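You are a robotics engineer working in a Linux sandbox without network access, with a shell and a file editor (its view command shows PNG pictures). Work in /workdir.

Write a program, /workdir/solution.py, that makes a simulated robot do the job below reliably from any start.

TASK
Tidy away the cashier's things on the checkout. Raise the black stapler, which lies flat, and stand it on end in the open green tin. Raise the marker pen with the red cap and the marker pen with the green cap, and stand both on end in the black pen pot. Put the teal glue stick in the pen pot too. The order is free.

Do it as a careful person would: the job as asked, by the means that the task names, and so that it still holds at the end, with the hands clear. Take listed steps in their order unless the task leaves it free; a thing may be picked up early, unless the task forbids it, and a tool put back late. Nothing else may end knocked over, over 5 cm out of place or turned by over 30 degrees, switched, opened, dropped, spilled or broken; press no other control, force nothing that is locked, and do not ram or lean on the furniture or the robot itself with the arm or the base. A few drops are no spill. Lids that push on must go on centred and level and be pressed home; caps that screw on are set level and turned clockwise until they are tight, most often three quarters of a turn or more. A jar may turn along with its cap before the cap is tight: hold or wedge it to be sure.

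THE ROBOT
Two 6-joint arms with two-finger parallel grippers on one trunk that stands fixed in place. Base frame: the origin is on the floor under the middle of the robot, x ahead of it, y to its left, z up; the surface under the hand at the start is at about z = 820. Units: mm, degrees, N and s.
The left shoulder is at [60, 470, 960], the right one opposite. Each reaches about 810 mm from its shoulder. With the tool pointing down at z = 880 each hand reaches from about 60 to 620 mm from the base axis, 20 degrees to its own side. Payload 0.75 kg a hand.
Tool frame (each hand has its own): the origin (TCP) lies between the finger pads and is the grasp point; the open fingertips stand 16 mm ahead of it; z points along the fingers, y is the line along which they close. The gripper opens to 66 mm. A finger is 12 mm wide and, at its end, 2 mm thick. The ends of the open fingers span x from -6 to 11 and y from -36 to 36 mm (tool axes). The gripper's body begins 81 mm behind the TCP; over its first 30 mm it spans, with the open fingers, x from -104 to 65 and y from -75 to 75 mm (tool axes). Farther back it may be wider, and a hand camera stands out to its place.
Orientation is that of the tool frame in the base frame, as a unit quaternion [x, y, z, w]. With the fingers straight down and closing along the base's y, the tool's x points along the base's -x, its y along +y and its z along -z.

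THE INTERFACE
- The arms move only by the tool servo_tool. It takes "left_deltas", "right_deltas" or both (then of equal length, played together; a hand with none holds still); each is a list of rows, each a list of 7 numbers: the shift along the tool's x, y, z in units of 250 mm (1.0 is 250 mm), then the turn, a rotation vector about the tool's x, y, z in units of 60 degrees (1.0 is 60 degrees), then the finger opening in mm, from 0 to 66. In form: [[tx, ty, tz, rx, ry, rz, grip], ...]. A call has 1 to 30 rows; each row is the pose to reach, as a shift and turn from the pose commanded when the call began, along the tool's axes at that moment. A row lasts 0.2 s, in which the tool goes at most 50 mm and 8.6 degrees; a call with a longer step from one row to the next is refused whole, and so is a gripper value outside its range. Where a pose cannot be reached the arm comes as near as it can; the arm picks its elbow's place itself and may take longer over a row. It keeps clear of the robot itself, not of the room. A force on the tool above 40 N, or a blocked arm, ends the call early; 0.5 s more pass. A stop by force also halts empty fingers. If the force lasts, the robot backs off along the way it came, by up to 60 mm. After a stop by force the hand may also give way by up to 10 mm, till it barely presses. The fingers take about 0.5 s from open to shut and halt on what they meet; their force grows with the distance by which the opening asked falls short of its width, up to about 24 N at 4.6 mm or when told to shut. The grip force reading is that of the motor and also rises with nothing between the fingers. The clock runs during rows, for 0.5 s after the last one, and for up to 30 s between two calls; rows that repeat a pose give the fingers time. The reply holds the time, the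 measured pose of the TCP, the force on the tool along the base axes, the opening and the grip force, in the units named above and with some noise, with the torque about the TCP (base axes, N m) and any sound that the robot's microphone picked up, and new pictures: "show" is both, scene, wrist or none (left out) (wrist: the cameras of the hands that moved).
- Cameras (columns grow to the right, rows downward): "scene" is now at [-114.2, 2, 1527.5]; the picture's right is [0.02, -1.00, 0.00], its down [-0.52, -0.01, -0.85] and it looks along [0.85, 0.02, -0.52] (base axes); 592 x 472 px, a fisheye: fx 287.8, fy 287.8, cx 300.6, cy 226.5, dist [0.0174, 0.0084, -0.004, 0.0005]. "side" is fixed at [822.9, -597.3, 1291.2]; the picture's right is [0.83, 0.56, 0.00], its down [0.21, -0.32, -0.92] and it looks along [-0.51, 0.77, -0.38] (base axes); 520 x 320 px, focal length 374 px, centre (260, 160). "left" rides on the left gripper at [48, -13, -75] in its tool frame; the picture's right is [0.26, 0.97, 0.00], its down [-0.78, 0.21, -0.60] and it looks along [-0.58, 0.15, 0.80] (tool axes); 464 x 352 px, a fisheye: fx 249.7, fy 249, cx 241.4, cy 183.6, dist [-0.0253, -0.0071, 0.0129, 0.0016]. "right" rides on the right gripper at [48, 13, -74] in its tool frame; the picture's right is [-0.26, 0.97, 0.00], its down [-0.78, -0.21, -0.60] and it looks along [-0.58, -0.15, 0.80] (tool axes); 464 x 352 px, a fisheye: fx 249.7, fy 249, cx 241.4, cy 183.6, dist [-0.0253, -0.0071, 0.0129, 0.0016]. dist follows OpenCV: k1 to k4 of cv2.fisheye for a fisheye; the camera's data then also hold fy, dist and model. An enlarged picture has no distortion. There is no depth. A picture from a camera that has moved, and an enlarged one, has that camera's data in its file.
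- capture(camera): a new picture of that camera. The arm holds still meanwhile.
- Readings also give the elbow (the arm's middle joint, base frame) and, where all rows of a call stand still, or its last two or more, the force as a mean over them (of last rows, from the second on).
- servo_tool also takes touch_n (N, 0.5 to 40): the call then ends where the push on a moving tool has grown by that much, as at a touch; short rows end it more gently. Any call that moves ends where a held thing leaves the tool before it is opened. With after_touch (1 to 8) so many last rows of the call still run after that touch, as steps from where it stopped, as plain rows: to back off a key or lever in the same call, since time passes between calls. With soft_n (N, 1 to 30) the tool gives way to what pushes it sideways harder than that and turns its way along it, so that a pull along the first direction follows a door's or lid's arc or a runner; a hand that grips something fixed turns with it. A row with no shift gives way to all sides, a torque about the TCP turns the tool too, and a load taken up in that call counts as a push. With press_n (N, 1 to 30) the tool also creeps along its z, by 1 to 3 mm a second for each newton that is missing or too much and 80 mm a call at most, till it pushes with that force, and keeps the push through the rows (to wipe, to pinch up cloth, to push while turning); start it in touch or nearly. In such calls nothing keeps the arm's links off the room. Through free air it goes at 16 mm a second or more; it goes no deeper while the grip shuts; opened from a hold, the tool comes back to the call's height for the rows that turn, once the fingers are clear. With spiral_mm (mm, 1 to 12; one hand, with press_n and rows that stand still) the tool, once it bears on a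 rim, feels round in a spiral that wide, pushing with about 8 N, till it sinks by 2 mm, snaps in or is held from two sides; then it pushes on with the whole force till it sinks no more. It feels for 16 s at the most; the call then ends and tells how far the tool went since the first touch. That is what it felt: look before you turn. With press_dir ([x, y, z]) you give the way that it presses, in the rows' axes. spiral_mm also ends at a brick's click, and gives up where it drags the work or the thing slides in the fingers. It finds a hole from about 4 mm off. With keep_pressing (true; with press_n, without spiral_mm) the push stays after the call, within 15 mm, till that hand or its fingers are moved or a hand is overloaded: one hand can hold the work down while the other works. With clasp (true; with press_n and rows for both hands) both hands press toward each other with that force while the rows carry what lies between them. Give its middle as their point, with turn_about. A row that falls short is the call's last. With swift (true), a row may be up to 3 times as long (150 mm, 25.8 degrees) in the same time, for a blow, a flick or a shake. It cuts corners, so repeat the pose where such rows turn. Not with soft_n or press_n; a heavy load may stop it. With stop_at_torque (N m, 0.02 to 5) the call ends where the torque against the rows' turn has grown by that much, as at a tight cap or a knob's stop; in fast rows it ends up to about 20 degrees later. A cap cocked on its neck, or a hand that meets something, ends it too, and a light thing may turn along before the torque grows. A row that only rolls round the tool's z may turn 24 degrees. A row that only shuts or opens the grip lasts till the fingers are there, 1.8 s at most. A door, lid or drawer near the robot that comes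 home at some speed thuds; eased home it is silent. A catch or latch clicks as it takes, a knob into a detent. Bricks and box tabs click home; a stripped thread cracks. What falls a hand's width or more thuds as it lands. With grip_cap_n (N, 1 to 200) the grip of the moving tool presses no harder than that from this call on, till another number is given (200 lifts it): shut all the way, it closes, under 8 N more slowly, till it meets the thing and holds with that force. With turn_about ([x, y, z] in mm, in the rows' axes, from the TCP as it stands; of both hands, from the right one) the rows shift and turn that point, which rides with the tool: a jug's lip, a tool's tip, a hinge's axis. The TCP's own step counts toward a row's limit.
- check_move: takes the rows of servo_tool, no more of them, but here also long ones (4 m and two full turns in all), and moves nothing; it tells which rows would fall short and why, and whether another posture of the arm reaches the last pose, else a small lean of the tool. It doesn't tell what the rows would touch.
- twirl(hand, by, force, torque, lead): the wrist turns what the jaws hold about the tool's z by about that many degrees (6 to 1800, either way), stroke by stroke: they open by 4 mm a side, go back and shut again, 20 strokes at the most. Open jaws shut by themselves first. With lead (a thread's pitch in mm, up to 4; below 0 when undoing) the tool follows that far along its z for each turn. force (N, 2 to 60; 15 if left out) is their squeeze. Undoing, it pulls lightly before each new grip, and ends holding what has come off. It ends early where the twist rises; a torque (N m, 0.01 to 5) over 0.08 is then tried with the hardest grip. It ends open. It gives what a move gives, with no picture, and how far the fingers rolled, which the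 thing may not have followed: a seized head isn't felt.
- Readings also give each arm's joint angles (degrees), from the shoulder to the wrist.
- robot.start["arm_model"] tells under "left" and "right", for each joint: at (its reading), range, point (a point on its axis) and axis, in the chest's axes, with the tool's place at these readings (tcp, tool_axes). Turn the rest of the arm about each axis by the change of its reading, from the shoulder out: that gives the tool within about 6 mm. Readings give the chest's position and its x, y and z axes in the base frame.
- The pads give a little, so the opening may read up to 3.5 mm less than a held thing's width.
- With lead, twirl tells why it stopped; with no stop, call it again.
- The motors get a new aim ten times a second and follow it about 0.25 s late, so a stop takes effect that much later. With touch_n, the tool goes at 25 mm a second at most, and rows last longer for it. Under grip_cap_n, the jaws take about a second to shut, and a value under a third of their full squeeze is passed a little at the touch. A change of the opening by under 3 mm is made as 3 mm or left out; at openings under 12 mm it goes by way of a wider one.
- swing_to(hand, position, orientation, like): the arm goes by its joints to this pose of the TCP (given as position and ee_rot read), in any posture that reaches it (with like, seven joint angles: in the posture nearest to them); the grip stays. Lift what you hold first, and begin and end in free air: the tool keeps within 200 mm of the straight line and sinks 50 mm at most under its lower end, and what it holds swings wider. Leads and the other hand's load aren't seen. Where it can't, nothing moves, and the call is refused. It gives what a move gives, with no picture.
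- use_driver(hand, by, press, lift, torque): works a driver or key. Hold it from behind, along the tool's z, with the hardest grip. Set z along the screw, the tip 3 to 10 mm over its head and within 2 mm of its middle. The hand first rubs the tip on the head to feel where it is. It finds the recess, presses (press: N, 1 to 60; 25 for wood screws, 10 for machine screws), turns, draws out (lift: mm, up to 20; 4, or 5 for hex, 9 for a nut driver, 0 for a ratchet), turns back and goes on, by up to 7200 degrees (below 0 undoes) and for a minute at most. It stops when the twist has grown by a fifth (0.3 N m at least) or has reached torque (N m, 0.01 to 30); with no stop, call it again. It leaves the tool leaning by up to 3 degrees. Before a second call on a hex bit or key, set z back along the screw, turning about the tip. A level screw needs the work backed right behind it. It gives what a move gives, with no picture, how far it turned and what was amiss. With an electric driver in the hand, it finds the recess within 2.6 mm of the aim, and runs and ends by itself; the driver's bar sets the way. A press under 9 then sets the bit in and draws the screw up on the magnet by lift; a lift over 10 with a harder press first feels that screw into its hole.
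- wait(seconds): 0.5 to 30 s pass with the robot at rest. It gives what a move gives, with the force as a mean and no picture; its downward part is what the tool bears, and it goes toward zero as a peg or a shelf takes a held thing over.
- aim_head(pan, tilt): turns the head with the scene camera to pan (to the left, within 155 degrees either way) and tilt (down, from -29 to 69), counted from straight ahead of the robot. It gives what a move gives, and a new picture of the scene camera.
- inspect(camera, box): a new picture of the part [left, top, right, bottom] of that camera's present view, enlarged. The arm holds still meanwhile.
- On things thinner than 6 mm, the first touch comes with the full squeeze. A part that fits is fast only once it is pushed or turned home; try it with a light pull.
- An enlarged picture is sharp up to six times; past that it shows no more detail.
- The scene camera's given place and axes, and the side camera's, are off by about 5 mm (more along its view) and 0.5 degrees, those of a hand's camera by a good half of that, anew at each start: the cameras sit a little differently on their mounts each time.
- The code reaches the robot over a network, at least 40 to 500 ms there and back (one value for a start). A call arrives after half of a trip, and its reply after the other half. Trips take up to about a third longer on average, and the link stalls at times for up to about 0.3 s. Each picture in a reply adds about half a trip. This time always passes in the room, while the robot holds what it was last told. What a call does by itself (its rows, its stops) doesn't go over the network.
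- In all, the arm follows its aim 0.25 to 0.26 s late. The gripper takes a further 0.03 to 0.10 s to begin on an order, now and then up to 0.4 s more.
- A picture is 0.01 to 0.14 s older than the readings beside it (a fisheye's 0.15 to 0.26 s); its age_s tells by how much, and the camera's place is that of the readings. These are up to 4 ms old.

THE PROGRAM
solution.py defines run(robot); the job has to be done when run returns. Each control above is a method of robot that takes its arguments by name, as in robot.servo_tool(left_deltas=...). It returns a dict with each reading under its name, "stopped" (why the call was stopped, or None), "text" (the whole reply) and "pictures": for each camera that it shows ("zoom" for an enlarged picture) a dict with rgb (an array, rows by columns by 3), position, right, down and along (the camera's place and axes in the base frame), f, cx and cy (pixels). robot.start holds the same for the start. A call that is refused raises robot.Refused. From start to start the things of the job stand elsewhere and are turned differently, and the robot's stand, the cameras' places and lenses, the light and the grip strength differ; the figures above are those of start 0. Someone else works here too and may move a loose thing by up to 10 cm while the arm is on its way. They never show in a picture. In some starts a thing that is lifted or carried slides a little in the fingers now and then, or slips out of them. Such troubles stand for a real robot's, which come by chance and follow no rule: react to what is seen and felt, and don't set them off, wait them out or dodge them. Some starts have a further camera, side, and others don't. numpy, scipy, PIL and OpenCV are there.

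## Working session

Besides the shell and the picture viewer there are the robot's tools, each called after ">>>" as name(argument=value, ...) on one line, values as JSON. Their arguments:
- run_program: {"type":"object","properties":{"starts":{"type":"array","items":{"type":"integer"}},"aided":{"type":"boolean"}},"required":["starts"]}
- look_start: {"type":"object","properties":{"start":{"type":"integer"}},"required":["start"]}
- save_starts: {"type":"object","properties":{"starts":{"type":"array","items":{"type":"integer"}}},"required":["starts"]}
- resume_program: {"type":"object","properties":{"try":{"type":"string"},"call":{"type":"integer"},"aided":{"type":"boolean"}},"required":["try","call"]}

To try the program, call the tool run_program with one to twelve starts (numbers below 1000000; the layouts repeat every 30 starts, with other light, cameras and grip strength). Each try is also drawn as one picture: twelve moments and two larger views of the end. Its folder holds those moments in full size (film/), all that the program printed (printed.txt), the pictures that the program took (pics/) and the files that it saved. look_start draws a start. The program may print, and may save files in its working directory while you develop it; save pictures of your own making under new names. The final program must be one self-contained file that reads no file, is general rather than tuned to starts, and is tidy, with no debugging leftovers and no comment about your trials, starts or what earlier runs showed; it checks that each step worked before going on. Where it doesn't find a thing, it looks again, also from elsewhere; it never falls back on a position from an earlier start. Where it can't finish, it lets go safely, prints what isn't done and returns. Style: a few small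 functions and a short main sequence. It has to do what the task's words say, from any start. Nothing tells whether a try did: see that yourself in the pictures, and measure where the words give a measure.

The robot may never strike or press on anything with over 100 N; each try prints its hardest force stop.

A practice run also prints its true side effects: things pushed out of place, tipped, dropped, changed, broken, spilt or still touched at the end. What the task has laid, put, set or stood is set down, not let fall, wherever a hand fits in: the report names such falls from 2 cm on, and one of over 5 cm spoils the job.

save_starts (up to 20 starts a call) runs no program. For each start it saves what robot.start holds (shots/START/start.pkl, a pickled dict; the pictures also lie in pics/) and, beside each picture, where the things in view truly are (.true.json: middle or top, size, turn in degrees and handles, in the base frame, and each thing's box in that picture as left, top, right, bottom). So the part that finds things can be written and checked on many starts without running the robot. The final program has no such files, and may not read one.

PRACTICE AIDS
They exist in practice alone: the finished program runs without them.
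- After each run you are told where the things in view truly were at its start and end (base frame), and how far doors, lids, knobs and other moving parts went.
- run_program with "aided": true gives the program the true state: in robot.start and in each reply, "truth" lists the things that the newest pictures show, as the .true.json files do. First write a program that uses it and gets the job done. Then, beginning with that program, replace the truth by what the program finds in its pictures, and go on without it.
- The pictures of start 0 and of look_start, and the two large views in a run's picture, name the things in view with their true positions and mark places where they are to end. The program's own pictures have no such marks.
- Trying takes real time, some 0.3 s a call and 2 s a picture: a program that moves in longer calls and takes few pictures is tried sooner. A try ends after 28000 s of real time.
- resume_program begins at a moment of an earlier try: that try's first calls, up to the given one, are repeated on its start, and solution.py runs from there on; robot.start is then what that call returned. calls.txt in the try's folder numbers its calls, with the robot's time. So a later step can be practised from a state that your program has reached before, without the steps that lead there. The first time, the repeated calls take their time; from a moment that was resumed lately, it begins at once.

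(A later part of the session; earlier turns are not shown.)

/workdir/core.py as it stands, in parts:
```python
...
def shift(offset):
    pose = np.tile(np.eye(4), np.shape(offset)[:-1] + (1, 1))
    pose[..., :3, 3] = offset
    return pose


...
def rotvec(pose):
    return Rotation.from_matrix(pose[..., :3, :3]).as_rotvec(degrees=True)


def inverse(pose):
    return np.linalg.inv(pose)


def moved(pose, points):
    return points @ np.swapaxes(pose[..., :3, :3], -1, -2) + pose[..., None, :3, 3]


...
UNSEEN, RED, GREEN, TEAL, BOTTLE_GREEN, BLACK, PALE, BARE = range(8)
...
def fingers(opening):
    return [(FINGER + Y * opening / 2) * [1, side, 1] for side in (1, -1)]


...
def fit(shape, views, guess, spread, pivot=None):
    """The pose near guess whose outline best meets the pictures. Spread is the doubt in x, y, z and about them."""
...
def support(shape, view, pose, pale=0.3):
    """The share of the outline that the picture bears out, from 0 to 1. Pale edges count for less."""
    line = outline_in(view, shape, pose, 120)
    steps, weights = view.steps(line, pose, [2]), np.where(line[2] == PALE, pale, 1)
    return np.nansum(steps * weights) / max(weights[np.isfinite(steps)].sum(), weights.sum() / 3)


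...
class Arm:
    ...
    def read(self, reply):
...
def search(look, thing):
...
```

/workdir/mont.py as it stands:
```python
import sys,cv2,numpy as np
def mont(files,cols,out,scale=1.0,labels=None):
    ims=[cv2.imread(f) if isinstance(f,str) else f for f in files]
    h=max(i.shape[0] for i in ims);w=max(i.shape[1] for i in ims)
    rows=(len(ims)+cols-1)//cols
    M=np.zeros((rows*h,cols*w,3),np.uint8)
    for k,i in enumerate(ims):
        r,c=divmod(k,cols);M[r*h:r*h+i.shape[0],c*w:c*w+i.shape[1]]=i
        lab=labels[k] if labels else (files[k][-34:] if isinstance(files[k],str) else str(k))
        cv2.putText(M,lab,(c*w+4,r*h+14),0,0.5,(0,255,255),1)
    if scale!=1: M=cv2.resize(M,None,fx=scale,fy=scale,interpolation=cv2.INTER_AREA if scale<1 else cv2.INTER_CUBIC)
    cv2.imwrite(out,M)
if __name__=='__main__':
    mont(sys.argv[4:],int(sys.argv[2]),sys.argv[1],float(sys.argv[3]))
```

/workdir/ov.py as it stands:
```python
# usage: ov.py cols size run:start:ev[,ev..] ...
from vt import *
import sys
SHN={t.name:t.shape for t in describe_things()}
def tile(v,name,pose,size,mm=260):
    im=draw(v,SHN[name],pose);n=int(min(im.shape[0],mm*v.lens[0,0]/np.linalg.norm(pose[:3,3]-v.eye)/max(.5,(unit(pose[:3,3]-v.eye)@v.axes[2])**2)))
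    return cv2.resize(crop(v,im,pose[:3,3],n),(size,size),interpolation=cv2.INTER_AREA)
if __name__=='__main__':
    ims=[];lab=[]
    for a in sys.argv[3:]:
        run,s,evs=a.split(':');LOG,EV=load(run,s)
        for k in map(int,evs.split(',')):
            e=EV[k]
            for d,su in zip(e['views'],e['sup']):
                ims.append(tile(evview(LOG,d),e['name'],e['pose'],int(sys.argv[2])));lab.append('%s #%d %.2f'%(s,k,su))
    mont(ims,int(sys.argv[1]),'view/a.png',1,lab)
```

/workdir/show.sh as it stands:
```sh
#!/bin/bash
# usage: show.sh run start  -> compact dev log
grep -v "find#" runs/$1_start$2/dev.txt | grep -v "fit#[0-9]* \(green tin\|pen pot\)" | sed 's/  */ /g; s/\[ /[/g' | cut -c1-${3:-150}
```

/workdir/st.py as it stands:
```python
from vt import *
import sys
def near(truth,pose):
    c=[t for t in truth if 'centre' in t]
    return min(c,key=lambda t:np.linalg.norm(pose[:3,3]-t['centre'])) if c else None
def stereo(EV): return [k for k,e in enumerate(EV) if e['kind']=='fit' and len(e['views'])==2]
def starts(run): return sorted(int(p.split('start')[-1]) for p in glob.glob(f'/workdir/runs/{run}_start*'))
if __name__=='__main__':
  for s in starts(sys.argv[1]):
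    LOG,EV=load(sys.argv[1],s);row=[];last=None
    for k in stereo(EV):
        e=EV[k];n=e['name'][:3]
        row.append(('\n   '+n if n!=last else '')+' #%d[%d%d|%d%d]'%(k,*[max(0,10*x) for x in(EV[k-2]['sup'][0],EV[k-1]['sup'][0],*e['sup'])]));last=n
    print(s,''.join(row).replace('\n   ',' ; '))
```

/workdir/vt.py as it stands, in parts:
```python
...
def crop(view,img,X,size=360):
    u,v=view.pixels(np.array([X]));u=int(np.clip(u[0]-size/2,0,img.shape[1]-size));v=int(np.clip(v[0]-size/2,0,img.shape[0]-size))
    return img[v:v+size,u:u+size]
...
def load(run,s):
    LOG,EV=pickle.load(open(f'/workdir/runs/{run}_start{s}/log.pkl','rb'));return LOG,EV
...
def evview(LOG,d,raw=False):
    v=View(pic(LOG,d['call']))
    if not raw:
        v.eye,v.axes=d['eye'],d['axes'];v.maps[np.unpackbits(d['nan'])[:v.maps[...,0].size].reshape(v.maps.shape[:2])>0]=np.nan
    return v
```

View /workdir/view/a.png

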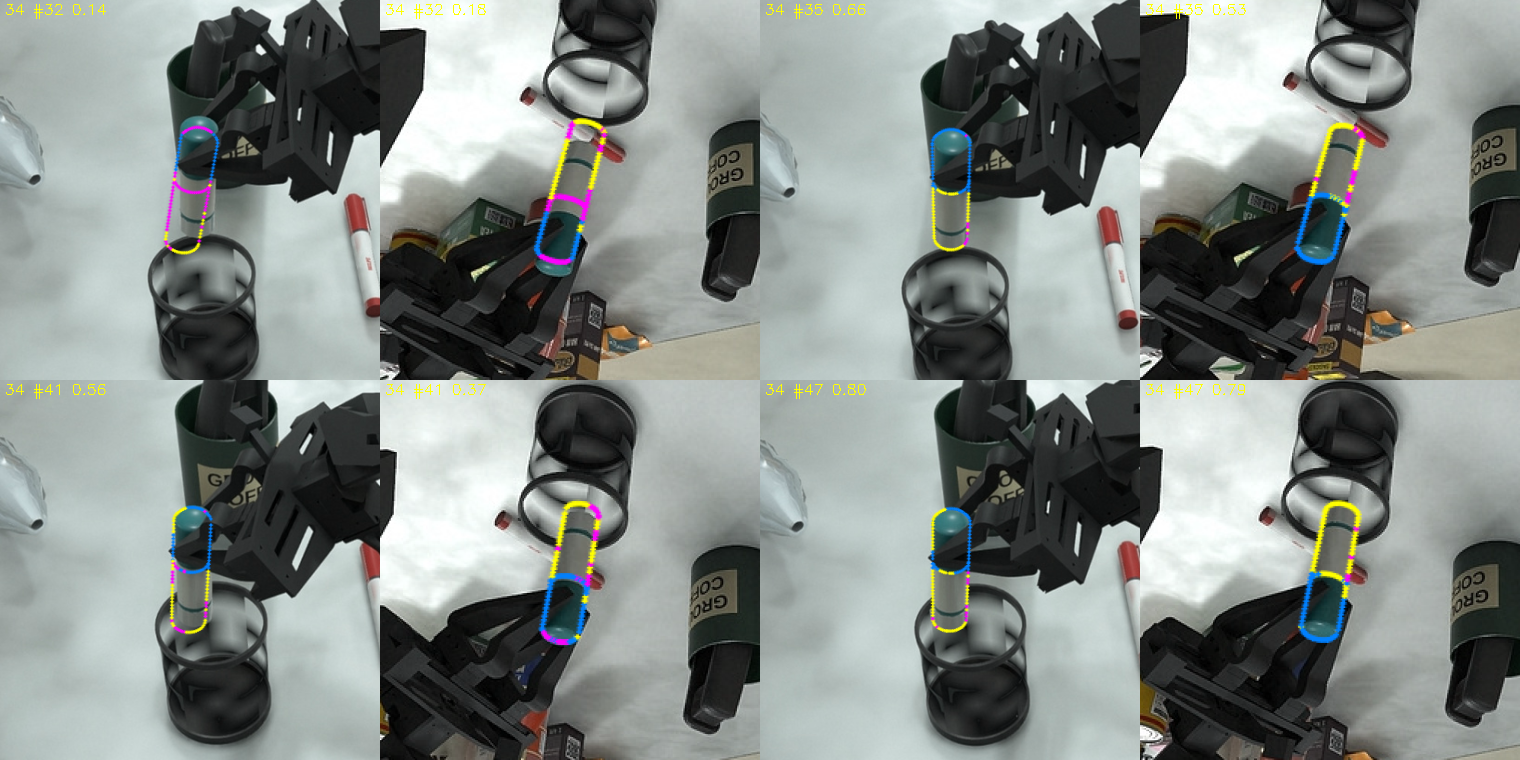

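```bash
cd /workdir && cat gr.py; for r in 017 018; do python gr.py $r | grep -i glue; done; cat b1.py; cat vt.py
```

```text
from vt import *
from st import starts
import sys,re
run=sys.argv[1];rows=[]
for s in starts(run):
    LOG,EV=load(run,s);L=open(f'runs/{run}_start{s}/dev.txt').read().split('\n');plan=None
    for i,l in enumerate(L):
        if 'PLAN' in l: plan=re.search(r'PLAN#\d+ (\w+).* (left|right) cost (\S+) (\S+ \S+ \S+ \S)',l).groups()
        m=re.search(r' c(\d+)\s+grip . 0 w (\S+)',l)
        if m:
            c=int(m.group(1));r=LOG[c-1]['r'];h=plan[1];R=Rotation.from_quat(r[h+'_ee_rot']).as_matrix()
            ws=[]
            for e in LOG[c:]:
                if h+'_deltas' in e['kw']:
                    if e['kw'][h+'_deltas'][0][6]>0: break
                    ws.append(e['r'][h+'_gripper_width'])
            rows.append('%s %s %2d %s roll %3.0f Fz %4.1f->%4.1f w %s then %s'%(plan[0][:3],plan[3],s,h[0],np.degrees(np.arcsin(R[2,1])),LOG[c-2]['r'].get(h+'_wrist_force',[0,0,0])[2],r[h+'_wrist_force'][2],m.group(2),(ws[0],ws[-1]) if ws else ''))
print('\n'.join(sorted(rows)))
# stereo benchmark
from vt import *
from st import *
from ov import SHN,tile
import sys
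def blocks(pose,w): return [moved(pose,p) for p in fingers(w)+HAND_BODY]
def redo(LOG,EV,k):
    e=EV[k];h=EV[k-2];front,side=[evview(LOG,d,True) for d in e['views']]
    i=int(np.linalg.norm(e['arms'][1][0][:3,3]-e['pivot'])<1);arm,helper=e['arms'][i],e['arms'][1-i]
    front.ignore(blocks(*arm)+blocks(*helper),MARGIN);side.ignore(blocks(*helper)[:2],3)
    hs=SHN[h['name']];home=fit(hs,[front],h['pose'],[4,4,.2,.2,.2,5])
    side.move(home@inverse(fit(hs,[side],home,[5,5,5,2.5,2.5,2.5],side.eye)));side.ignore(blocks(*arm),MARGIN)
    sh=SHN[e['name']];p=fit(sh,[front,side],e['guess'],[8,8,8,6,6,6],e['pivot'])
    return p,home,(front,side),[support(hs,v,home) for v in(front,side)]+[support(sh,v,p) for v in(front,side)]
def err(e,h,p,home):
    t=near(e['truth'],p);ht=near(h['truth'],home)
    if t is None: return np.full(3,np.nan)
    c=moved(p,np.array([[0,0,-14 if e['name']=='stapler' else 0]]))[0]
    he=home[:3,3]-ht['centre'] if ht else np.zeros(3)
    return c-t['centre']-he*.85
MARGIN=6
if __name__=='__main__':
  run=sys.argv[1];ims=[];lab=[];A=[];B=[]
  for s in starts(run):
    LOG,EV=load(run,s)
    for k in stereo(EV):
        e=EV[k];p,home,vs,su=redo(LOG,EV,k);a=err(e,EV[k-2],e['pose'],EV[k-2]['pose']);b=err(e,EV[k-2],p,home);A.append(a);B.append(b)
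        if max(np.linalg.norm(a),np.linalg.norm(b))>7 or min(su)<.42:
            print(s,k,e['name'][:3],a,np.round(e['sup'],2).tolist(),b,np.round(su,2).tolist())
            if np.linalg.norm(b)>7 or min(su[2:])<.35:
                for v in vs: ims.append(tile(v,e['name'],p,230));lab.append('%d #%d'%(s,k))
  print(len(A),np.nanmedian(np.abs(A),0),np.nanmedian(np.abs(B),0),np.nanmedian(B,0))
  if ims: mont(ims[:36],6,'view/a.png',1,lab[:36])
import pickle,numpy as np,cv2,json,glob,time
from mont import mont
import core as C
from core import *
np.set_printoptions(precision=1,suppress=True,linewidth=170)
def draw(view,shape,pose,img=None,count=120):
    img=view.rgb[:,:,::-1].copy() if img is None else img
    b=outline(shape,moved(inverse(pose),view.eye[None])[0],count)
    s=view.steps(b,pose,[2]);u,v=view.pixels(b[0],pose)
    for x,y,k in zip(u,v,s):
        if abs(x)<5000 and abs(y)<5000: cv2.circle(img,(int(x*16),int(y*16)),20,(255,128,0) if np.isnan(k) else (0,255,255) if k>0.4 else (255,0,255),-1,cv2.LINE_AA,4)
    return img
def crop(view,img,X,size=360):
    u,v=view.pixels(np.array([X]));u=int(np.clip(u[0]-size/2,0,img.shape[1]-size));v=int(np.clip(v[0]-size/2,0,img.shape[0]-size))
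    return img[v:v+size,u:u+size]
def layout(s):
    th={}
    for f in glob.glob(f'/workdir/shots/{s%30}/pics/*.true.json'):
        for t in json.load(open(f))['things']: th[(t['name'],tuple(t.get('centre',t.get('top'))))]=t
    return list(th.values())
def truthposes(things):
    out={};up=turn(Y,-90)
    ms=sorted([t for t in things if t['name']=='marker pen'],key=lambda t:t['centre'][1])
    for n,t in zip(('red marker','green marker'),(ms[0],ms[-1])): out[n]=shift(t['centre'])@turn(Z,t['yaw'])
    for t in things:
        c=np.array(t.get('centre',t.get('top')),float)
        if t['name']=='stapler': out['stapler']=shift([c[0],c[1],850])@turn(Z,t['yaw'])
        if t['name']=='glue stick': out['glue stick']=shift([c[0],c[1],868.5])@up
        if t['name'] in('pen pot','pot of pens'): out['pen pot']=shift([c[0],c[1],869])@up
        if t['name'] in('coffee tin','grounds tin'): out['tin']=shift([c[0],c[1],875])@up
    return out
SH={'red marker':marker(RED),'green marker':marker(GREEN),'stapler':STAPLER,'glue stick':GLUE,'pen pot':POT,'tin':TIN}
SV=(2,4,5,7,12,14,16,18,22,23,26,28)

def load(run,s):
    LOG,EV=pickle.load(open(f'/workdir/runs/{run}_start{s}/log.pkl','rb'));return LOG,EV
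def pic(LOG,call):
    p=list(LOG[call-1]['pics'].values())[0];return {**p,'rgb':cv2.imdecode(p['rgb'],1)}
def evview(LOG,d,raw=False):
    v=View(pic(LOG,d['call']))
    if not raw:
        v.eye,v.axes=d['eye'],d['axes'];v.maps[np.unpackbits(d['nan'])[:v.maps[...,0].size].reshape(v.maps.shape[:2])>0]=np.nan
    return vTraceback (most recent call last):
  File "/workdir/gr.py", line 8, in <module>
    if 'PLAN' in l: plan=re.search(r'PLAN#\d+ (\w+).* (left|right) cost (\S+) (\S+ \S+ \S+ \S)',l).groups()
                         ^^^^^^^^^^^^^^^^^^^^^^^^^^^^^^^^^^^^^^^^^^^^^^^^^^^^^^^^^^^^^^^^^^^^^^^^^^^^^^^^
AttributeError: 'NoneType' object has no attribute 'groups'
Traceback (most recent call last):
  File "/workdir/gr.py", line 8, in <module>
    if 'PLAN' in l: plan=re.search(r'PLAN#\d+ (\w+).* (left|right) cost (\S+) (\S+ \S+ \S+ \S)',l).groups()
                         ^^^^^^^^^^^^^^^^^^^^^^^^^^^^^^^^^^^^^^^^^^^^^^^^^^^^^^^^^^^^^^^^^^^^^^^^^^^^^^^^
AttributeError: 'NoneType' object has no attribute 'groups'
```

```bash
cd /workdir && sed -i "s/if 'PLAN' in l:/if ' PLAN' in l:/" gr.py && cat > rel.py <<'E'
# table of releases: plan, true height at release minus final height, TCP above the thing's centre
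from vt import *
from st import starts
import sys,re
rows=[]
N={'stapler':'stapler','glue':'glue stick','red':'marker pen','green':'marker pen'}
for run in sys.argv[1:]:
  for s in starts(run):
    LOG,EV=load(run,s);L=open(f'runs/{run}_start{s}/dev.txt').read().split('\n');plan=None;held=False
    for l in L:
        if ' PLAN' in l: plan=re.search(r'PLAN#\d+ (\w+).* (left|right) cost (\S+) (\S+ \S+ \S+ \S) (.*) \S+s$',l).groups();held=False
        m=re.search(r' c(\d+)\s+grip . (\d+) w (\S+)',l)
        if m:
            c=int(m.group(1));h=plan[1]
            if m.group(2)=='0': held=True;w=m.group(3);continue
            if not held: continue
            held=False
            r=next(e['r'] for e in LOG[:c-1][::-1] if h+'_position' in e['r']);P=np.array(r[h+'_position'])
            def tr(i):
                T=[t for t in LOG[i]['truth'] or [] if t['name']==N[plan[0]]]
                return min(T,key=lambda t:np.linalg.norm(P-t['centre'])) if T else None
            a=tr(c-2) or tr(c-3);b=tr(c-1) or tr(c)
            if a and b: rows.append('%s %s %s %3d %s cost %s w %s %s | dz %.0f z %.0f->%.0f tilt %s'%(plan[0][:3],plan[3],run,s,h[0],plan[2],w,' '.join(plan[4].split()),P[2]-a['centre'][2],a['centre'][2],b['centre'][2],a.get('tilt')))
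print('\n'.join(sorted(rows)))
E
python rel.py 017 018 | grep ^glu
```

```text
glu e+1 s36 t21 B 018  46 r cost 12.7 w 23.2 r0 y0 RELAY [340. 0. 868.5] | dz 43 z 869->868 tilt 1
glu e+1 s36 t28 A 018  34 l cost 70.1 w 23.6 r0 y0 [ 30. 216. 8.] | dz 48 z 874->869 tilt 2
glu e+1 s36 t42 A 018  34 r cost 9.0 w 23.4 r0 y0 [105. 84. 8.] | dz 31 z 869->868 tilt 1
glu e+1 s36 t49 A 018  33 r cost 15.3 w 24.0 r0 y0 [ 75. 108. 8.] | dz 35 z 886->875 tilt 4
glu e+1 s36 t49 A 018  34 r cost 80.1 w 23.2 r0 y0 RELAY [310. 0. 868.5] | dz 32 z 869->868 tilt 1
glu e+1 s36 t49 B 018  53 l cost 9.0 w 21.5 r0 y0 [255. 276. 8.] | dz 31 z 879->873 tilt 1
glu e+1 s36 t56 A 017   2 r cost 7.5 w 23.4 [90. 96. 8.] | dz 24 z 883->873 tilt 6
glu e+1 s36 t56 A 017  10 r cost 5.3 w 23.5 [90. 72. -1.] | dz 25 z 883->873 tilt 5
glu e+1 s36 t63 A 017   7 r cost 5.8 w 23.4 [30. 24. -1.] | dz 33 z 874->873 tilt 5
glu e+1 s36 t63 A 018  46 l cost 3.2 w 23.6 r0 y0 [285. 288. -1.] | dz 25 z 881->876 tilt 5
glu e+1 s36 t63 A 018  55 r cost 4.5 w 23.4 r0 y0 [135. 132. -1.] | dz 36 z 874->874 tilt 4
glu e+1 s36 t63 B 017   8 r cost 3.3 w 23.3 [135. 132. -1.] | dz 41 z 874->873 tilt 7
glu e+1 s36 t63 B 017  19 r cost 5.3 w 24.2 [90. 72. -1.] | dz 56 z 873->872 tilt 4
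glu e+1 s36 t63 B 017  22 r cost 3.5 w 24.0 [75. 72. -1.] | dz 50 z 873->873 tilt 4
glu e+1 s36 t63 B 018  57 r cost 5.0 w 23.8 r0 y0 [75. 72. -1.] | dz 44 z 873->873 tilt 3
glu e+1 s36 t70 A 017   1 r cost 3.0 w 23.5 [90. 96. -1.] | dz 28 z 873->874 tilt 4
glu e+1 s36 t70 A 017   6 r cost 3.0 w 23.4 [90. 96. -1.] | dz 27 z 874->874 tilt 5
glu e+1 s36 t70 A 017  11 r cost 5.3 w 23.5 [105. 96. -1.] | dz 29 z 874->873 tilt 4
glu e+1 s36 t70 A 017  12 r cost 3.4 w 23.4 [90. 84. -1.] | dz 30 z 874->873 tilt 6
glu e+1 s36 t70 A 018  38 r cost 4.0 w 23.8 r0 y0 [150. 144. -1.] | dz 37 z 874->873 tilt 5
glu e+1 s36 t70 A 018  44 r cost 2.9 w 23.3 r0 y0 [90. 96. -1.] | dz 36 z 873->873 tilt 3
glu e+1 s36 t70 A 018  54 r cost 2.8 w 23.8 r0 y0 [105. 96. -1.] | dz 41 z 873->873 tilt 5
glu e+1 s36 t70 A 018  58 r cost 2.8 w 23.7 r0 y0 [90. 96. -1.] | dz 34 z 873->872 tilt 5
glu e+1 s36 t77 B 018  35 r cost 2.8 w 24.1 r0 y0 [105. 108. -1.] | dz 29 z 873->873 tilt 3
glu e+1 s36 t77 B 018  48 r cost 2.9 w 23.5 r0 y0 [90. 96. -1.] | dz 30 z 873->873 tilt 5
```

```bash
cd /workdir && cat > q.py <<'E'
from vt import *
from ov import SHN
import sys
run,s,k=sys.argv[1],sys.argv[2],int(sys.argv[3])
LOG,EV=load(run,s);e=EV[k];vs=[evview(LOG,d) for d in e['views']];sh=SHN[e['name']]
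for i in range(8):
    p=fit(sh,vs,e['guess'],e['spread'],e['pivot']);print((p-e['guess'])[:3,3],rotvec(p@inverse(e['guess'])),[round(support(sh,v,p),2) for v in vs])
ims=[]
for v in vs:
    for c in (TEAL if 'glue' in e['name'] else BLACK,PALE):
        m=v.maps[...,c]; m=m if c!=PALE else (m+4)/4.5
        im=np.repeat((np.nan_to_num(m).clip(0,1)*255).astype(np.uint8)[...,None],3,2);im[np.isnan(m)]=(255,100,0)
        ims.append(cv2.resize(crop(v,im,e['pose'][:3,3],400),(380,380)))
mont(ims,4,'view/a.png',1)
E
python q.py 018 34 32
```

```text
[ -3.6 -10.3   5.7] [ 0.2 -4.4  3.4] [np.float64(0.71), np.float64(0.58)]
[-3.4 -9.8  5.8] [-0.7 -4.1 -3.7] [np.float64(0.62), np.float64(0.46)]
[ -3.4 -10.2   5.7] [ 0.3 -4.3 -1.8] [np.float64(0.68), np.float64(0.56)]
[-6.4 -5.2 -1.6] [ 5.7  1.5 -8.7] [np.float64(0.16), np.float64(0.19)]
[-5.3 -6.  -3.2] [ 7.1  3.  -4. ] [np.float64(0.16), np.float64(0.18)]
[-4.8 -6.9 -3.8] [9.8 3.  0.4] [np.float64(0.17), np.float64(0.2)]
[ -3.7 -10.6   6.1] [ 0.8 -4.5 -1.8] [np.float64(0.66), np.float64(0.68)]
[ -3.4 -10.1   5.5] [-0.2 -3.8 -3.2] [np.float64(0.64), np.float64(0.56)]
```

View /workdir/view/a.png

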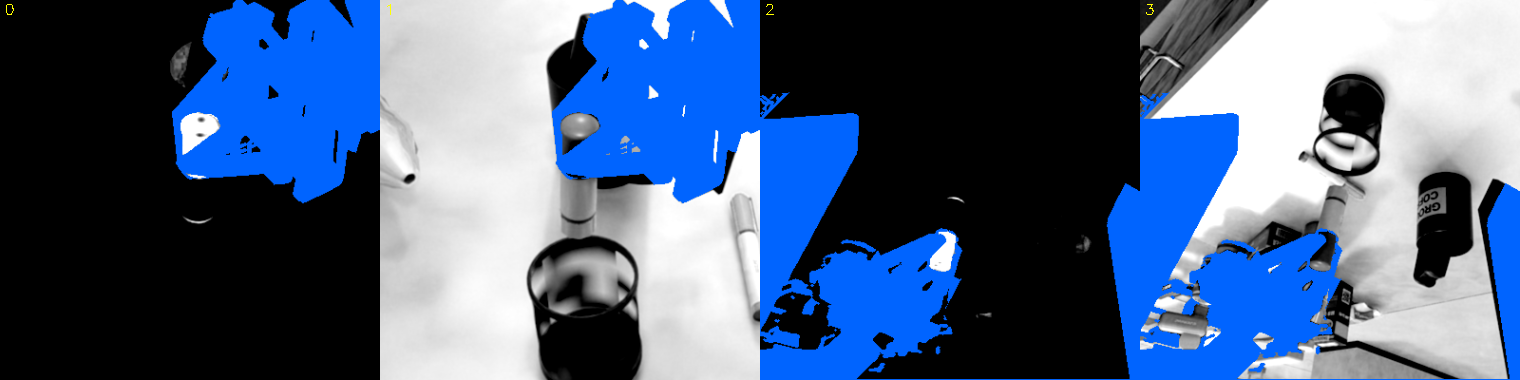

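```bash
cd /workdir && cat > an6.py <<'E'
# camera-estimated height error vs reading at table touch (markers); estimates for glue and stapler
from vt import *
from st import starts
import sys,re
rows=[]
for run in sys.argv[1:]:
  for s in starts(run):
    LOG,EV=load(run,s);L=open(f'runs/{run}_start{s}/dev.txt').read().split('\n');plan=None
    for l in L:
        if ' PLAN' in l: plan=re.search(r'PLAN#\d+ (\w+).* (left|right) cost (\S+) (\S+ \S+ \S+ \S)',l).groups();fits=[];done=False
        m=re.search(r'fit#(\d+)',l)
        if m and plan: fits.append(EV[int(m.group(1))])
        m=re.search(r' c(\d+)\s+grip . 0 w (\S+)',l)
        if m and not done:
            done=True;c=int(m.group(1));h=plan[1];r=LOG[c-2]['r']
            P=shift(r[h+'_position']);P[:3,:3]=Rotation.from_quat(r[h+'_ee_rot']).as_matrix()
            tip=moved(P,np.concatenate(fingers(r[h+'_gripper_width'])))[:,2].min()-820
            z0={'glue':868.5,'stapler':850}.get(plan[0],829)
            rows.append((plan[0][:3],run,s,h[0],plan[3],tip,fits[0]['pose'][2,3]-z0,fits[1]['pose'][2,3]-z0,P[2,3]-z0))
M=np.array([r[5:8] for r in rows if r[0] in('red','gre')]);print(len(M),M.mean(0),M.std(0),np.corrcoef(M.T).round(2).tolist())
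A=np.c_[M[:,1:],np.ones(len(M))];k=np.linalg.lstsq(A,M[:,0],rcond=None)[0];print(k.round(2).tolist(),(A@k-M[:,0]).std())
print(np.sort(M[:,0]).round(0))
for r in sorted(rows):
    if r[0]=='glu':
        ms=[q for q in rows if q[1:4]==r[1:4] and q[0] in('red','gre')]
        print(*r[:5],'far %.0f near %.0f tcp %.0f'%r[6:],'| marker tips',[round(q[5]) for q in ms])
E
python an6.py 017 018
```

```text
46 [-0.6 -2.6 -2.4] [1.8 4.7 3.9] [[1.0, 0.74, 0.66], [0.74, 1.0, 0.95], [0.66, 0.95, 1.0]]
[0.45, -0.2, 0.02] 1.175842468340029
[-4. -4. -3. -3. -3. -3. -2. -2. -2. -2. -2. -2. -2. -1. -1. -1. -1. -1. -1. -1. -1. -1. -1. -1. -1. -0. -0. -0. -0.  0.  0.  0.  0.  0.  0.  0.  1.  1.  1.  1.  1.  1.
  1.  2.  4.  5.]
glu 017 1 r e+1 s36 t70 A far -7 near -6 tcp 31 | marker tips [-2]
glu 017 2 r e+1 s36 t56 A far -8 near -6 tcp 29 | marker tips [-1, -1]
glu 017 6 r e+1 s36 t70 A far -12 near -6 tcp 28 | marker tips [1]
glu 017 7 r e+1 s36 t63 A far -3 near -0 tcp 34 | marker tips [1]
glu 017 8 r e+1 s36 t63 B far -2 near -1 tcp 35 | marker tips []
glu 017 10 r e+1 s36 t56 A far -5 near -5 tcp 28 | marker tips [-3, -3]
glu 017 11 r e+1 s36 t70 A far -7 near -7 tcp 29 | marker tips [0]
glu 017 12 r e+1 s36 t70 A far -9 near -6 tcp 31 | marker tips [0]
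glu 017 19 r e+1 s36 t63 B far -5 near -2 tcp 34 | marker tips [-2, -4]
glu 017 22 r e+1 s36 t63 B far -13 near -11 tcp 27 | marker tips [-1]
glu 018 33 r e+1 s36 t49 A far -7 near -7 tcp 30 | marker tips [2]
glu 018 34 l e+1 s36 t28 A far -10 near -8 tcp 27 | marker tips [0]
glu 018 34 r e+1 s36 t42 A far -5 near -4 tcp 31 | marker tips [-1]
glu 018 34 r e+1 s36 t49 A far -6 near -6 tcp 30 | marker tips [-1]
glu 018 35 r e+1 s36 t77 B far -12 near -7 tcp 31 | marker tips [-2]
glu 018 38 r e+1 s36 t70 A far -9 near -8 tcp 29 | marker tips [-1]
glu 018 44 r e+1 s36 t70 A far -0 near 2 tcp 36 | marker tips [-2, -2]
glu 018 46 l e+1 s36 t63 A far -11 near -10 tcp 28 | marker tips [0]
glu 018 46 r e+1 s36 t21 B far 13 near 10 tcp 44 | marker tips [-1]
glu 018 48 r e+1 s36 t77 B far -4 near -4 tcp 28 | marker tips [1]
glu 018 53 l e+1 s36 t49 B far -7 near -4 tcp 34 | marker tips [0, -4]
glu 018 54 r e+1 s36 t70 A far 6 near 6 tcp 41 | marker tips [5]
glu 018 55 r e+1 s36 t63 A far -6 near -4 tcp 32 | marker tips [-2]
glu 018 57 r e+1 s36 t63 B far 6 near 6 tcp 42 | marker tips [-2]
glu 018 58 r e+1 s36 t70 A far -3 near -1 tcp 34 | marker tips [0, 0]
```

```bash
cd /workdir && python rel.py 017 018 | grep -v ^glu | awk '{print}' | cut -c1-110; ./show.sh 018 53 170 | grep -B14 -A3 "stops short"
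```

```text
gre e+1 s47 t14 A 017  10 l cost 5.3 w 19.3 [330. 276. -1.] | dz 40 z 892->892 tilt 86
gre e+1 s47 t14 A 017  11 l cost 4.1 w 18.6 [300. 252. -1.] | dz 49 z 892->892 tilt 89
gre e+1 s47 t14 A 018  33 l cost 3.7 w 19.0 r8 y0 [195. 264. -1.] | dz 48 z 892->892 tilt 87
gre e+1 s47 t14 A 018  34 l cost 2.5 w 19.1 r8 y0 [165. 228. -1.] | dz 45 z 892->892 tilt 88
gre e+1 s47 t21 A 017   7 l cost 2.5 w 18.9 [150. 276. -1.] | dz 42 z 892->892 tilt 87
gre e+1 s47 t21 A 017   8 l cost 1.8 w 19.0 [ 30. 276. -1.] | dz 49 z 896->892 tilt 92
gre e+1 s47 t21 A 017  12 l cost 2.1 w 19.1 [345. 264. -1.] | dz 35 z 893->892 tilt 87
gre e+1 s47 t21 A 017  19 r cost 3.0 w 16.7 [300. 108. -1.] | dz 45 z 894->893 tilt 90
gre e+1 s47 t21 A 018  46 l cost 1.3 w 19.2 r0 y0 [ 75. 252. -1.] | dz 44 z 892->892 tilt 93
gre e+1 s47 t21 A 018  55 l cost 6.2 w 19.2 r0 y0 [315. 252. -1.] | dz 62 z 892->892 tilt 87
gre e+1 s47 t21 B 018  53 l cost 6.4 w 19.0 r0 y0 [ 15. 240. -1.] | dz 41 z 892->892 tilt 92
gre e+1 s47 t28 A 017   6 l cost 1.4 w 19.1 [180. 264. -1.] | dz 49 z 894->893 tilt 89
gre e+1 s47 t28 A 018  58 r cost 1.8 w 18.5 r8 y0 [225. 48. -1.] | dz 52 z 898->897 tilt 93
gre e+1 s47 t7 A 018  38 l cost 11.5 w 19.2 r0 y0 [270. 264. 8.] | dz 56 z 901->892 tilt 86
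gre e+1 s47 t7 B 017  22 l cost 9.3 w 19.2 [330. 276. -1.] | dz 54 z 892->892 tilt 87
gre e-1 s47 t14 A 017   1 l cost 4.1 w 16.0 [315. 252. -1.] | dz 42 z 892->892 tilt 89
gre e-1 s47 t14 A 018  54 l cost 3.7 w 15.8 r0 y0 [330. 276. -1.] | dz 61 z 893->892 tilt 89
gre e-1 s47 t21 A 018  35 l cost 4.0 w 15.6 r0 y0 [195. 264. -1.] | dz 56 z 892->892 tilt 89
gre e-1 s47 t21 A 018  48 l cost 4.8 w 15.7 r0 y0 [195. 264. -1.] | dz 36 z 893->892 tilt 89
gre e-1 s47 t21 A 018  57 l cost 4.1 w 15.7 r8 y0 [195. 276. -1.] | dz 39 z 892->892 tilt 89
gre e-1 s47 t35 A 017   2 r cost 8.9 w 15.7 [345. 108. -1.] | dz 39 z 892->892 tilt 92
gre e-1 s47 t35 A 018  44 r cost 3.1 w 15.3 r8 y0 [285. 108. -1.] | dz 50 z 892->892 tilt 94
gre e-1 s47 t7 A 017  19 l cost 12.2 w 15.8 RELAY [370. 60. 829.] | dz 9 z 830->830 tilt 54
red e+1 s47 t0 B 018  46 r cost 5.4 w 19.2 r0 y0 [180. 84. 8.] | dz 45 z 897->892 tilt 90
red e+1 s47 t14 A 017  22 r cost 9.5 w 16.6 [180. 120. -1.] | dz 40 z 892->892 tilt 85
red e+1 s47 t14 A 018  38 r cost 39.1 w 16.4 r24 y27 [30. 72. -1.] | dz 58 z 892->892 tilt 90
red e+1 s47 t14 A 018  58 r cost 5.2 w 19.2 r0 y15 [330. 36. -1.] | dz 57 z 892->892 tilt 87
red e+1 s47 t21 A 017   2 r cost 4.6 w 18.2 [225. 60. -1.] | dz 44 z 892->892 tilt 94
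red e+1 s47 t21 A 017  10 r cost 2.1 w 17.0 [195. 96. -1.] | dz 59 z 892->892 tilt 92
red e+1 s47 t21 A 018  44 r cost 1.2 w 19.1 r0 y0 [195. 108. -1.] | dz 60 z 892->892 tilt 90
red e+1 s47 t28 A 018  33 r cost 6.8 w 19.0 r24 y0 [300. 108. -1.] | dz 59 z 892->892 tilt 95
red e+1 s47 t28 A 018  53 l cost 0.7 w 18.9 r0 y0 [105. 276. -1.] | dz 39 z 892->892 tilt 95
red e+1 s47 t7 B 017   6 r cost 1.7 w 19.2 [300. 120. -1.] | dz 55 z 892->892 tilt 94
red e+1 s47 t7 B 018  35 r cost 8.0 w 16.7 r24 y0 [300. 120. -1.] | dz 53 z 892->892 tilt 93
red e-1 s47 t14 A 017   1 r cost 2.5 w 16.0 [210. 144. -1.] | dz 43 z 892->892 tilt 89
red e-1 s47 t14 A 017  11 r cost 1.8 w 15.7 [195. 144. -1.] | dz 44 z 892->892 tilt 89
red e-1 s47 t14 A 017  12 r cost 2.1 w 15.6 [195. 144. -1.] | dz 44 z 892->892 tilt 88
red e-1 s47 t14 A 017  19 r cost 5.5 w 15.5 [165. 120. -1.] | dz 47 z 892->892 tilt 89
red e-1 s47 t14 A 018  54 r cost 12.6 w 15.5 r32 y0 [210. 144. -1.] | dz 59 z 892->892 tilt 87
red e-1 s47 t14 B 018  57 r cost 3.0 w 15.7 r8 y0 [285. 108. -1.] | dz 56 z 892->892 tilt 95
red e-1 s47 t21 A 018  48 r cost 3.3 w 15.4 r8 y0 [285. 108. -1.] | dz 49 z 892->892 tilt 96
red e-1 s47 t28 A 018  34 r cost 5.4 w 15.4 r8 y0 [270. 84. -1.] | dz 50 z 892->892 tilt 94
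red e-1 s47 t28 A 018  55 r cost 2.1 w 15.8 r0 y0 [240. 84. -1.] | dz 48 z 892->892 tilt 94
red e-1 s47 t35 A 017   7 r cost 14.1 w 15.3 [270. 96. -1.] | dz 40 z 892->892 tilt 93
sta e+1 s20 t-7 B 017  12 l cost 19.2 w 29.8 RELAY [340. 120. 850.] | dz 10 z 836->836 tilt 1
sta e+1 s20 t21 A 017   2 r cost 10.2 w 31.0 [ 0. 48. -1.] | dz 18 z 926->925 tilt 90
sta e+1 s20 t21 A 017  11 l cost 1.6 w 31.8 [ 0. 276. -1.] | dz 25 z 925->925 tilt 90
sta e+1 s20 t28 A 017  19 l cost 12.9 w 31.3 RELAY [400. 0. 850.] | dz 14 z 836->836 tilt 1
sta e+1 s20 t35 A 017  10 r cost 11.1 w 31.3 [ 0. 48. -1.] | dz 18 z 836->836 tilt 1
sta e+1 s20 t35 A 017  10 r cost 6.4 w 31.1 [ 0. 48. -1.] | dz 16 z 927->925 tilt 88
sta e+1 s20 t35 B 018  48 r cost 0.4 w 29.6 r0 y0 [ 0. 84. -1.] | dz 8 z 928->924 tilt 90
sta e+1 s20 t35 B 018  53 l cost 1.9 w 30.0 r0 y0 [ 0. 312. -1.] | dz 19 z 929->925 tilt 89
sta e+1 s20 t42 A 018  55 l cost 16.7 w 32.2 r0 y0 RELAY [430. -60. 850.] | dz 30 z 836->836 tilt 1
sta e+1 s29 t0 B 018  57 l cost 13.1 w 30.6 r8 y0 [ 0. 288. 8.] | dz 36 z 935->925 tilt 89
sta e+1 s29 t14 B 018  34 l cost 4.3 w 30.4 r0 y0 [ 0. 300. -1.] | dz 34 z 926->925 tilt 89
sta e+1 s29 t14 B 018  54 l cost 6.3 w 31.4 r8 y0 [ 0. 276. -1.] | dz 44 z 925->925 tilt 90
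sta e+1 s29 t21 A 017   1 r cost 21.4 w 29.9 [ 0. 24. -1.] | dz 32 z 925->925 tilt 89
sta e-1 s20 t14 A 017   7 l cost 26.8 w 30.0 [ 0. 312. -1.] | dz 14 z 836->836 tilt 0
sta e-1 s20 t14 A 017   8 l cost 2.8 w 29.9 [ 0. 288. -1.] | dz 24 z 929->926 tilt 90
sta e-1 s20 t14 A 018  38 l cost 3.3 w 30.1 r0 y0 [ 0. 288. -1.] | dz 26 z 930->926 tilt 91
sta e-1 s20 t14 A 018  55 r cost 6.9 w 31.4 r4 y0 [ 0. 60. -1.] | dz 22 z 928->926 tilt 90
sta e-1 s20 t21 A 017  12 r cost 13.2 w 29.4 [ 0. 60. -1.] | dz 19 z 928->927 tilt 90
sta e-1 s20 t28 A 018  46 l cost 1.6 w 30.0 r0 y0 [ 0. 288. -1.] | dz 17 z 928->927 tilt 89
sta e-1 s20 t28 A 018  58 r cost 2.4 w 29.2 r0 y0 [ 0. 60. -1.] | dz 24 z 928->927 tilt 90
sta e-1 s20 t35 B 017  19 r cost 4.6 w 34.1 [ 0. 48. -1.] | dz 13 z 930->925 tilt 89
sta e-1 s29 t-7 B 017  22 l cost 35.6 w 30.4 [ 0. 312. 8.] | dz 38 z 929->926 tilt 89
sta e-1 s29 t14 A 017   7 l cost 14.7 w 29.6 [ 0. 312. -1.] | dz 30 z 928->927 tilt 88
sta e-1 s29 t14 A 018  33 l cost 3.8 w 31.0 r0 y0 [ 0. 288. -1.] | dz 25 z 928->927 tilt 90
sta e-1 s29 t14 A 018  44 r cost 4.6 w 30.4 r0 y0 [ 0. 48. -1.] | dz 35 z 927->927 tilt 88
sta e-1 s29 t14 B 018  35 l cost 9.1 w 30.3 r0 y0 [ 0. 300. -1.] | dz 38 z 929->926 tilt 90
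sta e-1 s29 t21 A 017   6 l cost 13.1 w 30.6 [ 0. 336. -1.] | dz 26 z 929->926 tilt 90
 265.9 c188 settle l n 1 goal [363.1 675.8 834.8] err [1.5 1.8 0.4] rot 0.4 e2 0.07 F [-9.2, -6.6, 3.7] w 51.8
 266.8 c189 settle l n 1 goal [363.1 675.8 831.8] err [1.5 1.9 1.9] rot 0.4 e2 0.13 F [3.8, 4.6, 10.0] w 51.7
 267.6 c190 settle l n 1 goal [363.1 675.8 828.8] err [1.8 2. 4.6] rot 0.6 e2 0.54 BEAR F [7.3, 9.4, 16.9] w 51.4
 269.9 c192 grip l 32 w 33.7 f 3.7
 270.8 c193 settle l n 1 goal [363.1 675.8 831.8] err [2.8 1.4 1.4] rot 0.7 e2 0.33 F [10.3, 7.4, 13.2] w 33.7
 271.7 c194 settle l n 1 goal [363.1 675.8 828.8] err [2.8 1.4 4.4] rot 0.6 e2 0.84 BEAR F [13.7, 9.7, 17.7] w 33.7
 274.0 c196 grip l 0 w 19.0 f 33.2
 287.9 c203 fit#77 green marker d [3.7 7.5 4.8] rot [-3.5 4.5 -0.3] sup [0.55, 0.8] err [2.4 4. 0.5] tilt 95 yaw 17.0
 290.4 c204 settle l n 1 goal [370.9 201.2 1076.1] err [1.5 0.9 -0.5] rot 0.3 e2 -2.23 F [19.5, -4.3, 1.5] w 19.0
 290.4 c206 fit#80 green marker d [-0.4 0.5 -1.2] rot [-0.5 -0.3 -10.4] sup [0.66, 0.77] err [1.5 4. 0.5] tilt 90 yaw -39.0
 293.2 c207 settle l n 1 goal [371.3 201. 1039.4] err [0.6 -0.2 0.8] rot 0.5 e2 0.18 F [4.7, 0.3, 6.3] w 19.0
 293.2 c209 fit#83 green marker d [2.4 -0.6 -2.2] rot [1.4 -0.2 4.3] sup [0.74, 0.8] err [4.5 4. -2.1] tilt 90 yaw -30.0
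 295.6 c210 settle l n 1 goal [368.9 202.1 1041.7] err [-0.2 0.9 -2.5] rot 0.2 e2 -2.28 F [17.6, -6.2, -2.3] w 19.0
 297.4 c211 settle l n 1 goal [368.9 202.1 1013.7] err [2.6 -0.5 16.3] rot 2.3 e2 1.25 BEAR F [8.2, 2.0, 21.2] w 19.0
 297.4 c211 SETBACK the green marker stops short of the floor
 299.3 c212 settle l n 1 goal [368.9 202.1 1061.7] err [-0.8 0.6 -1. ] rot 0.3 e2 -1.91 F [-1.6, -0.4, -8.9] w 19.0
 299.3 c214 fit#86 green marker d [-4.9 -2.9 4.8] rot [1. -0. 5.3] sup [0.64, 0.69] err [-0.6 1.1 2.2] tilt 91 yaw -3.0
 302.0 c215 settle l n 1 goal [374.2 205.6 1036.8] err [-0.5 0.8 0.7] rot 0.6 e2 0.43 F [3.4, -0.9, 5.6] w 19.0
```

```bash
cd /workdir && ./show.sh 018 58 170 | tail -16; ./show.sh 018 53 170 | grep "inside\|PLAN"; python - <<'E'
from vt import *
for s,rng in (('58',range(210,227)),('53',range(208,213))):
  LOG,EV=load('018',s)
  for i in rng:
    l=LOG[i]
    if l['truth']:
        print(i+1,l['name'],[(t['name'][:3],t.get('centre'),t.get('tilt')) for t in l['truth'] if t['name'] in('glue stick','pen pot','marker pen')])
E
```

```text
 284.1 c201 fit#84 green marker d [0.7 -0.9 -3.4] rot [-0.2 0.1 2.9] sup [0.84, 0.44] err [-8.8 2. -1.8] tilt 93 yaw -112.0
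 286.8 c202 settle r n 1 goal [431.8 -322.4 1047.7] err [0.5 -1.2 -2.3] rot 0.6 e2 -0.31 F [1.2, -0.5, 6.0] w 18.1
 286.8 c204 fit#87 green marker d [-1.1 1.2 1.3] rot [-0.3 -0. 4.8] sup [0.81, 0.62] err [-8.4 2.4 1.3] tilt 92 yaw -114.0
 288.7 c205 settle r n 1 goal [433.5 -323.6 1046.3] err [0.1 0.1 -2.2] rot 0.4 e2 -0.14 F [1.7, 2.0, 6.1] w 18.1
 290.1 c206 settle r n 1 goal [433.5 -323.6 1018.3] err [-0.3 0.1 -2.6] rot 0.4 e2 -0.19 F [1.5, 3.0, 5.6] w 18.1
 292.0 c207 settle r n 1 goal [431.9 -325.2 954.3] err [-0.5 -0.3 -1.8] rot 0.5 e2 -0.02 F [2.6, 2.8, 6.3] w 18.1
 292.8 c208 settle r n 1 goal [431.9 -325.2 949.3] err [-0.1 -0.3 1.1] rot 0.2 e2 0.11 F [-3.5, 1.2, 8.6] w 18.1
 293.7 c209 settle r n 1 goal [431.9 -325.2 946.3] err [1.8 -0.7 3.9] rot 1.1 e2 0.29 F [1.4, -0.9, 12.4] w 18.1
 294.5 c210 settle r n 1 goal [431.9 -325.2 943.3] err [1.7 -0.4 6.9] rot 1.3 e2 1.04 BEAR F [-4.0, -2.1, 14.1] w 18.1
 297.3 c213 grip r 30 w 29.2 f 0.0
 300.3 c214 settle r n 1 goal [412.5 -348.3 1059.6] err [0.3 -0.1 -1.5] rot 0.6 e2 -1.83 F [1.5, 3.0, -8.9] w 29.2
 313.5 c223 inside#91 stapler x [2.2 -0.8 -9.7] sup 0.62 err [-13.5 -8.6 -1. ] tilt 87 yaw -85.0
 313.5 c224 inside#92 glue stick x [-1.5 0.8 9.9] sup 0.76 err [-0.7 -2.7 0.6] tilt 0 yaw 39.0
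 313.5 c225 inside#93 red marker x [1.3 -0.4 9.9] sup 0.73 err [-9.3 2.4 -0.2] tilt 85 yaw -19.0
 313.5 c226 inside#94 green marker x [0.2 -0. 10. ] sup 0.87 err [-3. -0.8 -5.5] tilt 89 yaw 13.0
 313.5 c227 END
 3.7 c16 PLAN#6 stapler left cost 1.6 e-1 s20 t42 A r0 y0 [0. 312. -1.] 4.4s
 36.0 c32 PLAN#15 stapler left cost 1.9 e+1 s20 t35 B r0 y0 [0. 312. -1.] 2.1s
 104.4 c79 inside#33 stapler x [-1.5 0.9 9.8] sup 0.65 err [-3.5 13.3 1.1] tilt 92 yaw 172.0
 104.4 c83 PLAN#37 glue stick left cost 9.0 e+1 s36 t49 B r0 y0 [255. 276. 8.] 4.3s
 175.2 c126 inside#52 stapler x [-1.6 0.1 9.9] sup 0.64 err [-4.8 15.6 0.9] tilt 92 yaw 172.0
 175.2 c127 inside#53 glue stick x [-1.5 -0.6 9.9] sup 0.82 err [6.2 6.3 0.6] tilt 0 yaw 65.0
 175.2 c130 PLAN#56 red marker left cost 0.7 e+1 s47 t28 A r0 y0 [105. 276. -1.] 2.3s
 247.0 c176 inside#68 stapler x [-1.3 0.1 9.9] sup 0.68 err [-6.4 15.4 0.9] tilt 92 yaw 172.0
 247.0 c177 inside#69 glue stick x [0. 0. 10.] sup 0.67 err [0.2 3.7 0.5] tilt 0 yaw 65.0
 247.0 c178 inside#70 red marker x [0.1 0. 10. ] sup 0.70 err [0.5 3.4 0.6] tilt 90 yaw -82.0
 247.0 c180 PLAN#72 green marker left cost 6.4 e+1 s47 t21 B r0 y0 [15. 240. -1.] 2.5s
 330.8 c236 inside#93 stapler x [-1.2 0.1 9.9] sup 0.66 err [-7.2 15.7 0.9] tilt 92 yaw 172.0
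 330.8 c237 inside#94 glue stick x [-1.5 -0.5 9.9] sup 0.85 err [7. 6.8 0.5] tilt 0 yaw 65.0
 330.8 c238 inside#95 red marker x [0.1 0. 10. ] sup 0.69 err [-0.6 3.4 0.5] tilt 90 yaw -79.0
 330.8 c239 inside#96 green marker x [-0.5 -0.1 10. ] sup 0.59 err [2.6 3.7 0.5] tilt 90 yaw -122.0
211 servo_tool [('mar', [434.0, -311.0, 898.0], 93), ('mar', [476.0, -305.0, 892.0], 85), ('glu', [443.0, -275.0, 872.0], 0), ('pen', [454.0, -295.0, 869.0], 0)]
212 inspect [('mar', [434.0, -311.0, 898.0], 93), ('mar', [476.0, -305.0, 892.0], 85), ('glu', [443.0, -275.0, 873.0], 0), ('pen', [454.0, -295.0, 869.0], 0)]
213 servo_tool [('mar', [433.0, -312.0, 897.0], 89), ('mar', [476.0, -305.0, 892.0], 85), ('glu', [443.0, -275.0, 872.0], 0), ('pen', [454.0, -295.0, 869.0], 0)]
214 servo_tool [('mar', [433.0, -312.0, 897.0], 89), ('mar', [476.0, -305.0, 892.0], 85), ('glu', [443.0, -275.0, 872.0], 0), ('pen', [454.0, -295.0, 869.0], 0)]
215 servo_tool [('mar', [433.0, -312.0, 897.0], 89), ('mar', [476.0, -305.0, 892.0], 85), ('glu', [443.0, -275.0, 872.0], 0), ('pen', [454.0, -295.0, 869.0], 0)]
216 servo_tool [('mar', [433.0, -312.0, 897.0], 89), ('mar', [476.0, -305.0, 892.0], 85), ('glu', [443.0, -275.0, 872.0], 0), ('pen', [454.0, -295.0, 869.0], 0)]
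217 swing_to [('mar', [433.0, -312.0, 897.0], 89), ('mar', [476.0, -305.0, 892.0], 85), ('glu', [443.0, -275.0, 872.0], 0), ('pen', [454.0, -295.0, 869.0], 0)]
218 servo_tool [('mar', [433.0, -312.0, 897.0], 89), ('mar', [476.0, -305.0, 892.0], 85), ('glu', [443.0, -275.0, 872.0], 0), ('pen', [454.0, -295.0, 869.0], 0)]
219 servo_tool [('mar', [433.0, -312.0, 897.0], 89), ('mar', [476.0, -305.0, 892.0], 85), ('glu', [443.0, -275.0, 872.0], 0), ('pen', [454.0, -295.0, 869.0], 0)]
220 swing_to [('mar', [433.0, -312.0, 897.0], 89), ('mar', [476.0, -305.0, 892.0], 85), ('glu', [443.0, -275.0, 872.0], 0), ('pen', [454.0, -295.0, 869.0], 0)]
221 inspect [('mar', [433.0, -312.0, 897.0], 89), ('mar', [476.0, -305.0, 892.0], 85), ('glu', [443.0, -275.0, 872.0], 0), ('pen', [454.0, -295.0, 869.0], 0)]
222 inspect [('mar', [433.0, -312.0, 897.0], 89), ('mar', [476.0, -305.0, 892.0], 85), ('glu', [443.0, -275.0, 872.0], 0), ('pen', [454.0, -295.0, 869.0], 0)]
223 inspect [('mar', [433.0, -312.0, 897.0], 89), ('mar', [476.0, -305.0, 892.0], 85), ('glu', [443.0, -275.0, 872.0], 0), ('pen', [454.0, -295.0, 869.0], 0)]
224 inspect [('mar', [433.0, -312.0, 897.0], 89), ('mar', [476.0, -305.0, 892.0], 85), ('glu', [443.0, -275.0, 872.0], 0), ('pen', [454.0, -295.0, 869.0], 0)]
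225 inspect [('mar', [433.0, -312.0, 897.0], 89), ('mar', [476.0, -305.0, 892.0], 85), ('glu', [443.0, -275.0, 872.0], 0), ('pen', [454.0, -295.0, 869.0], 0)]
226 inspect [('mar', [433.0, -312.0, 897.0], 89), ('mar', [476.0, -305.0, 892.0], 85), ('glu', [443.0, -275.0, 872.0], 0), ('pen', [454.0, -295.0, 869.0], 0)]
227 inspect [('mar', [433.0, -312.0, 897.0], 89), ('mar', [476.0, -305.0, 892.0], 85), ('glu', [443.0, -275.0, 872.0], 0), ('pen', [454.0, -295.0, 869.0], 0)]
209 inspect [('mar', [369.0, 198.0, 997.0], 90), ('mar', [348.0, 210.0, 891.0], 90), ('glu', [350.0, 185.0, 872.0], 0), ('pen', [352.0, 193.0, 869.0], 0)]
210 servo_tool [('mar', [366.0, 199.0, 997.0], 91), ('mar', [348.0, 210.0, 891.0], 90), ('glu', [350.0, 185.0, 872.0], 0), ('pen', [352.0, 193.0, 869.0], 0)]
211 servo_tool [('mar', [370.0, 196.0, 988.0], 93), ('mar', [348.0, 210.0, 891.0], 90), ('glu', [352.0, 182.0, 873.0], 4), ('pen', [352.0, 193.0, 869.0], 0)]
212 servo_tool [('mar', [365.0, 199.0, 1018.0], 91), ('mar', [348.0, 210.0, 891.0], 90), ('glu', [350.0, 184.0, 872.0], 0), ('pen', [352.0, 193.0, 869.0], 0)]
213 inspect [('mar', [365.0, 199.0, 1018.0], 91), ('mar', [348.0, 210.0, 891.0], 90), ('glu', [350.0, 184.0, 872.0], 0), ('pen', [352.0, 193.0, 869.0], 0)]
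```

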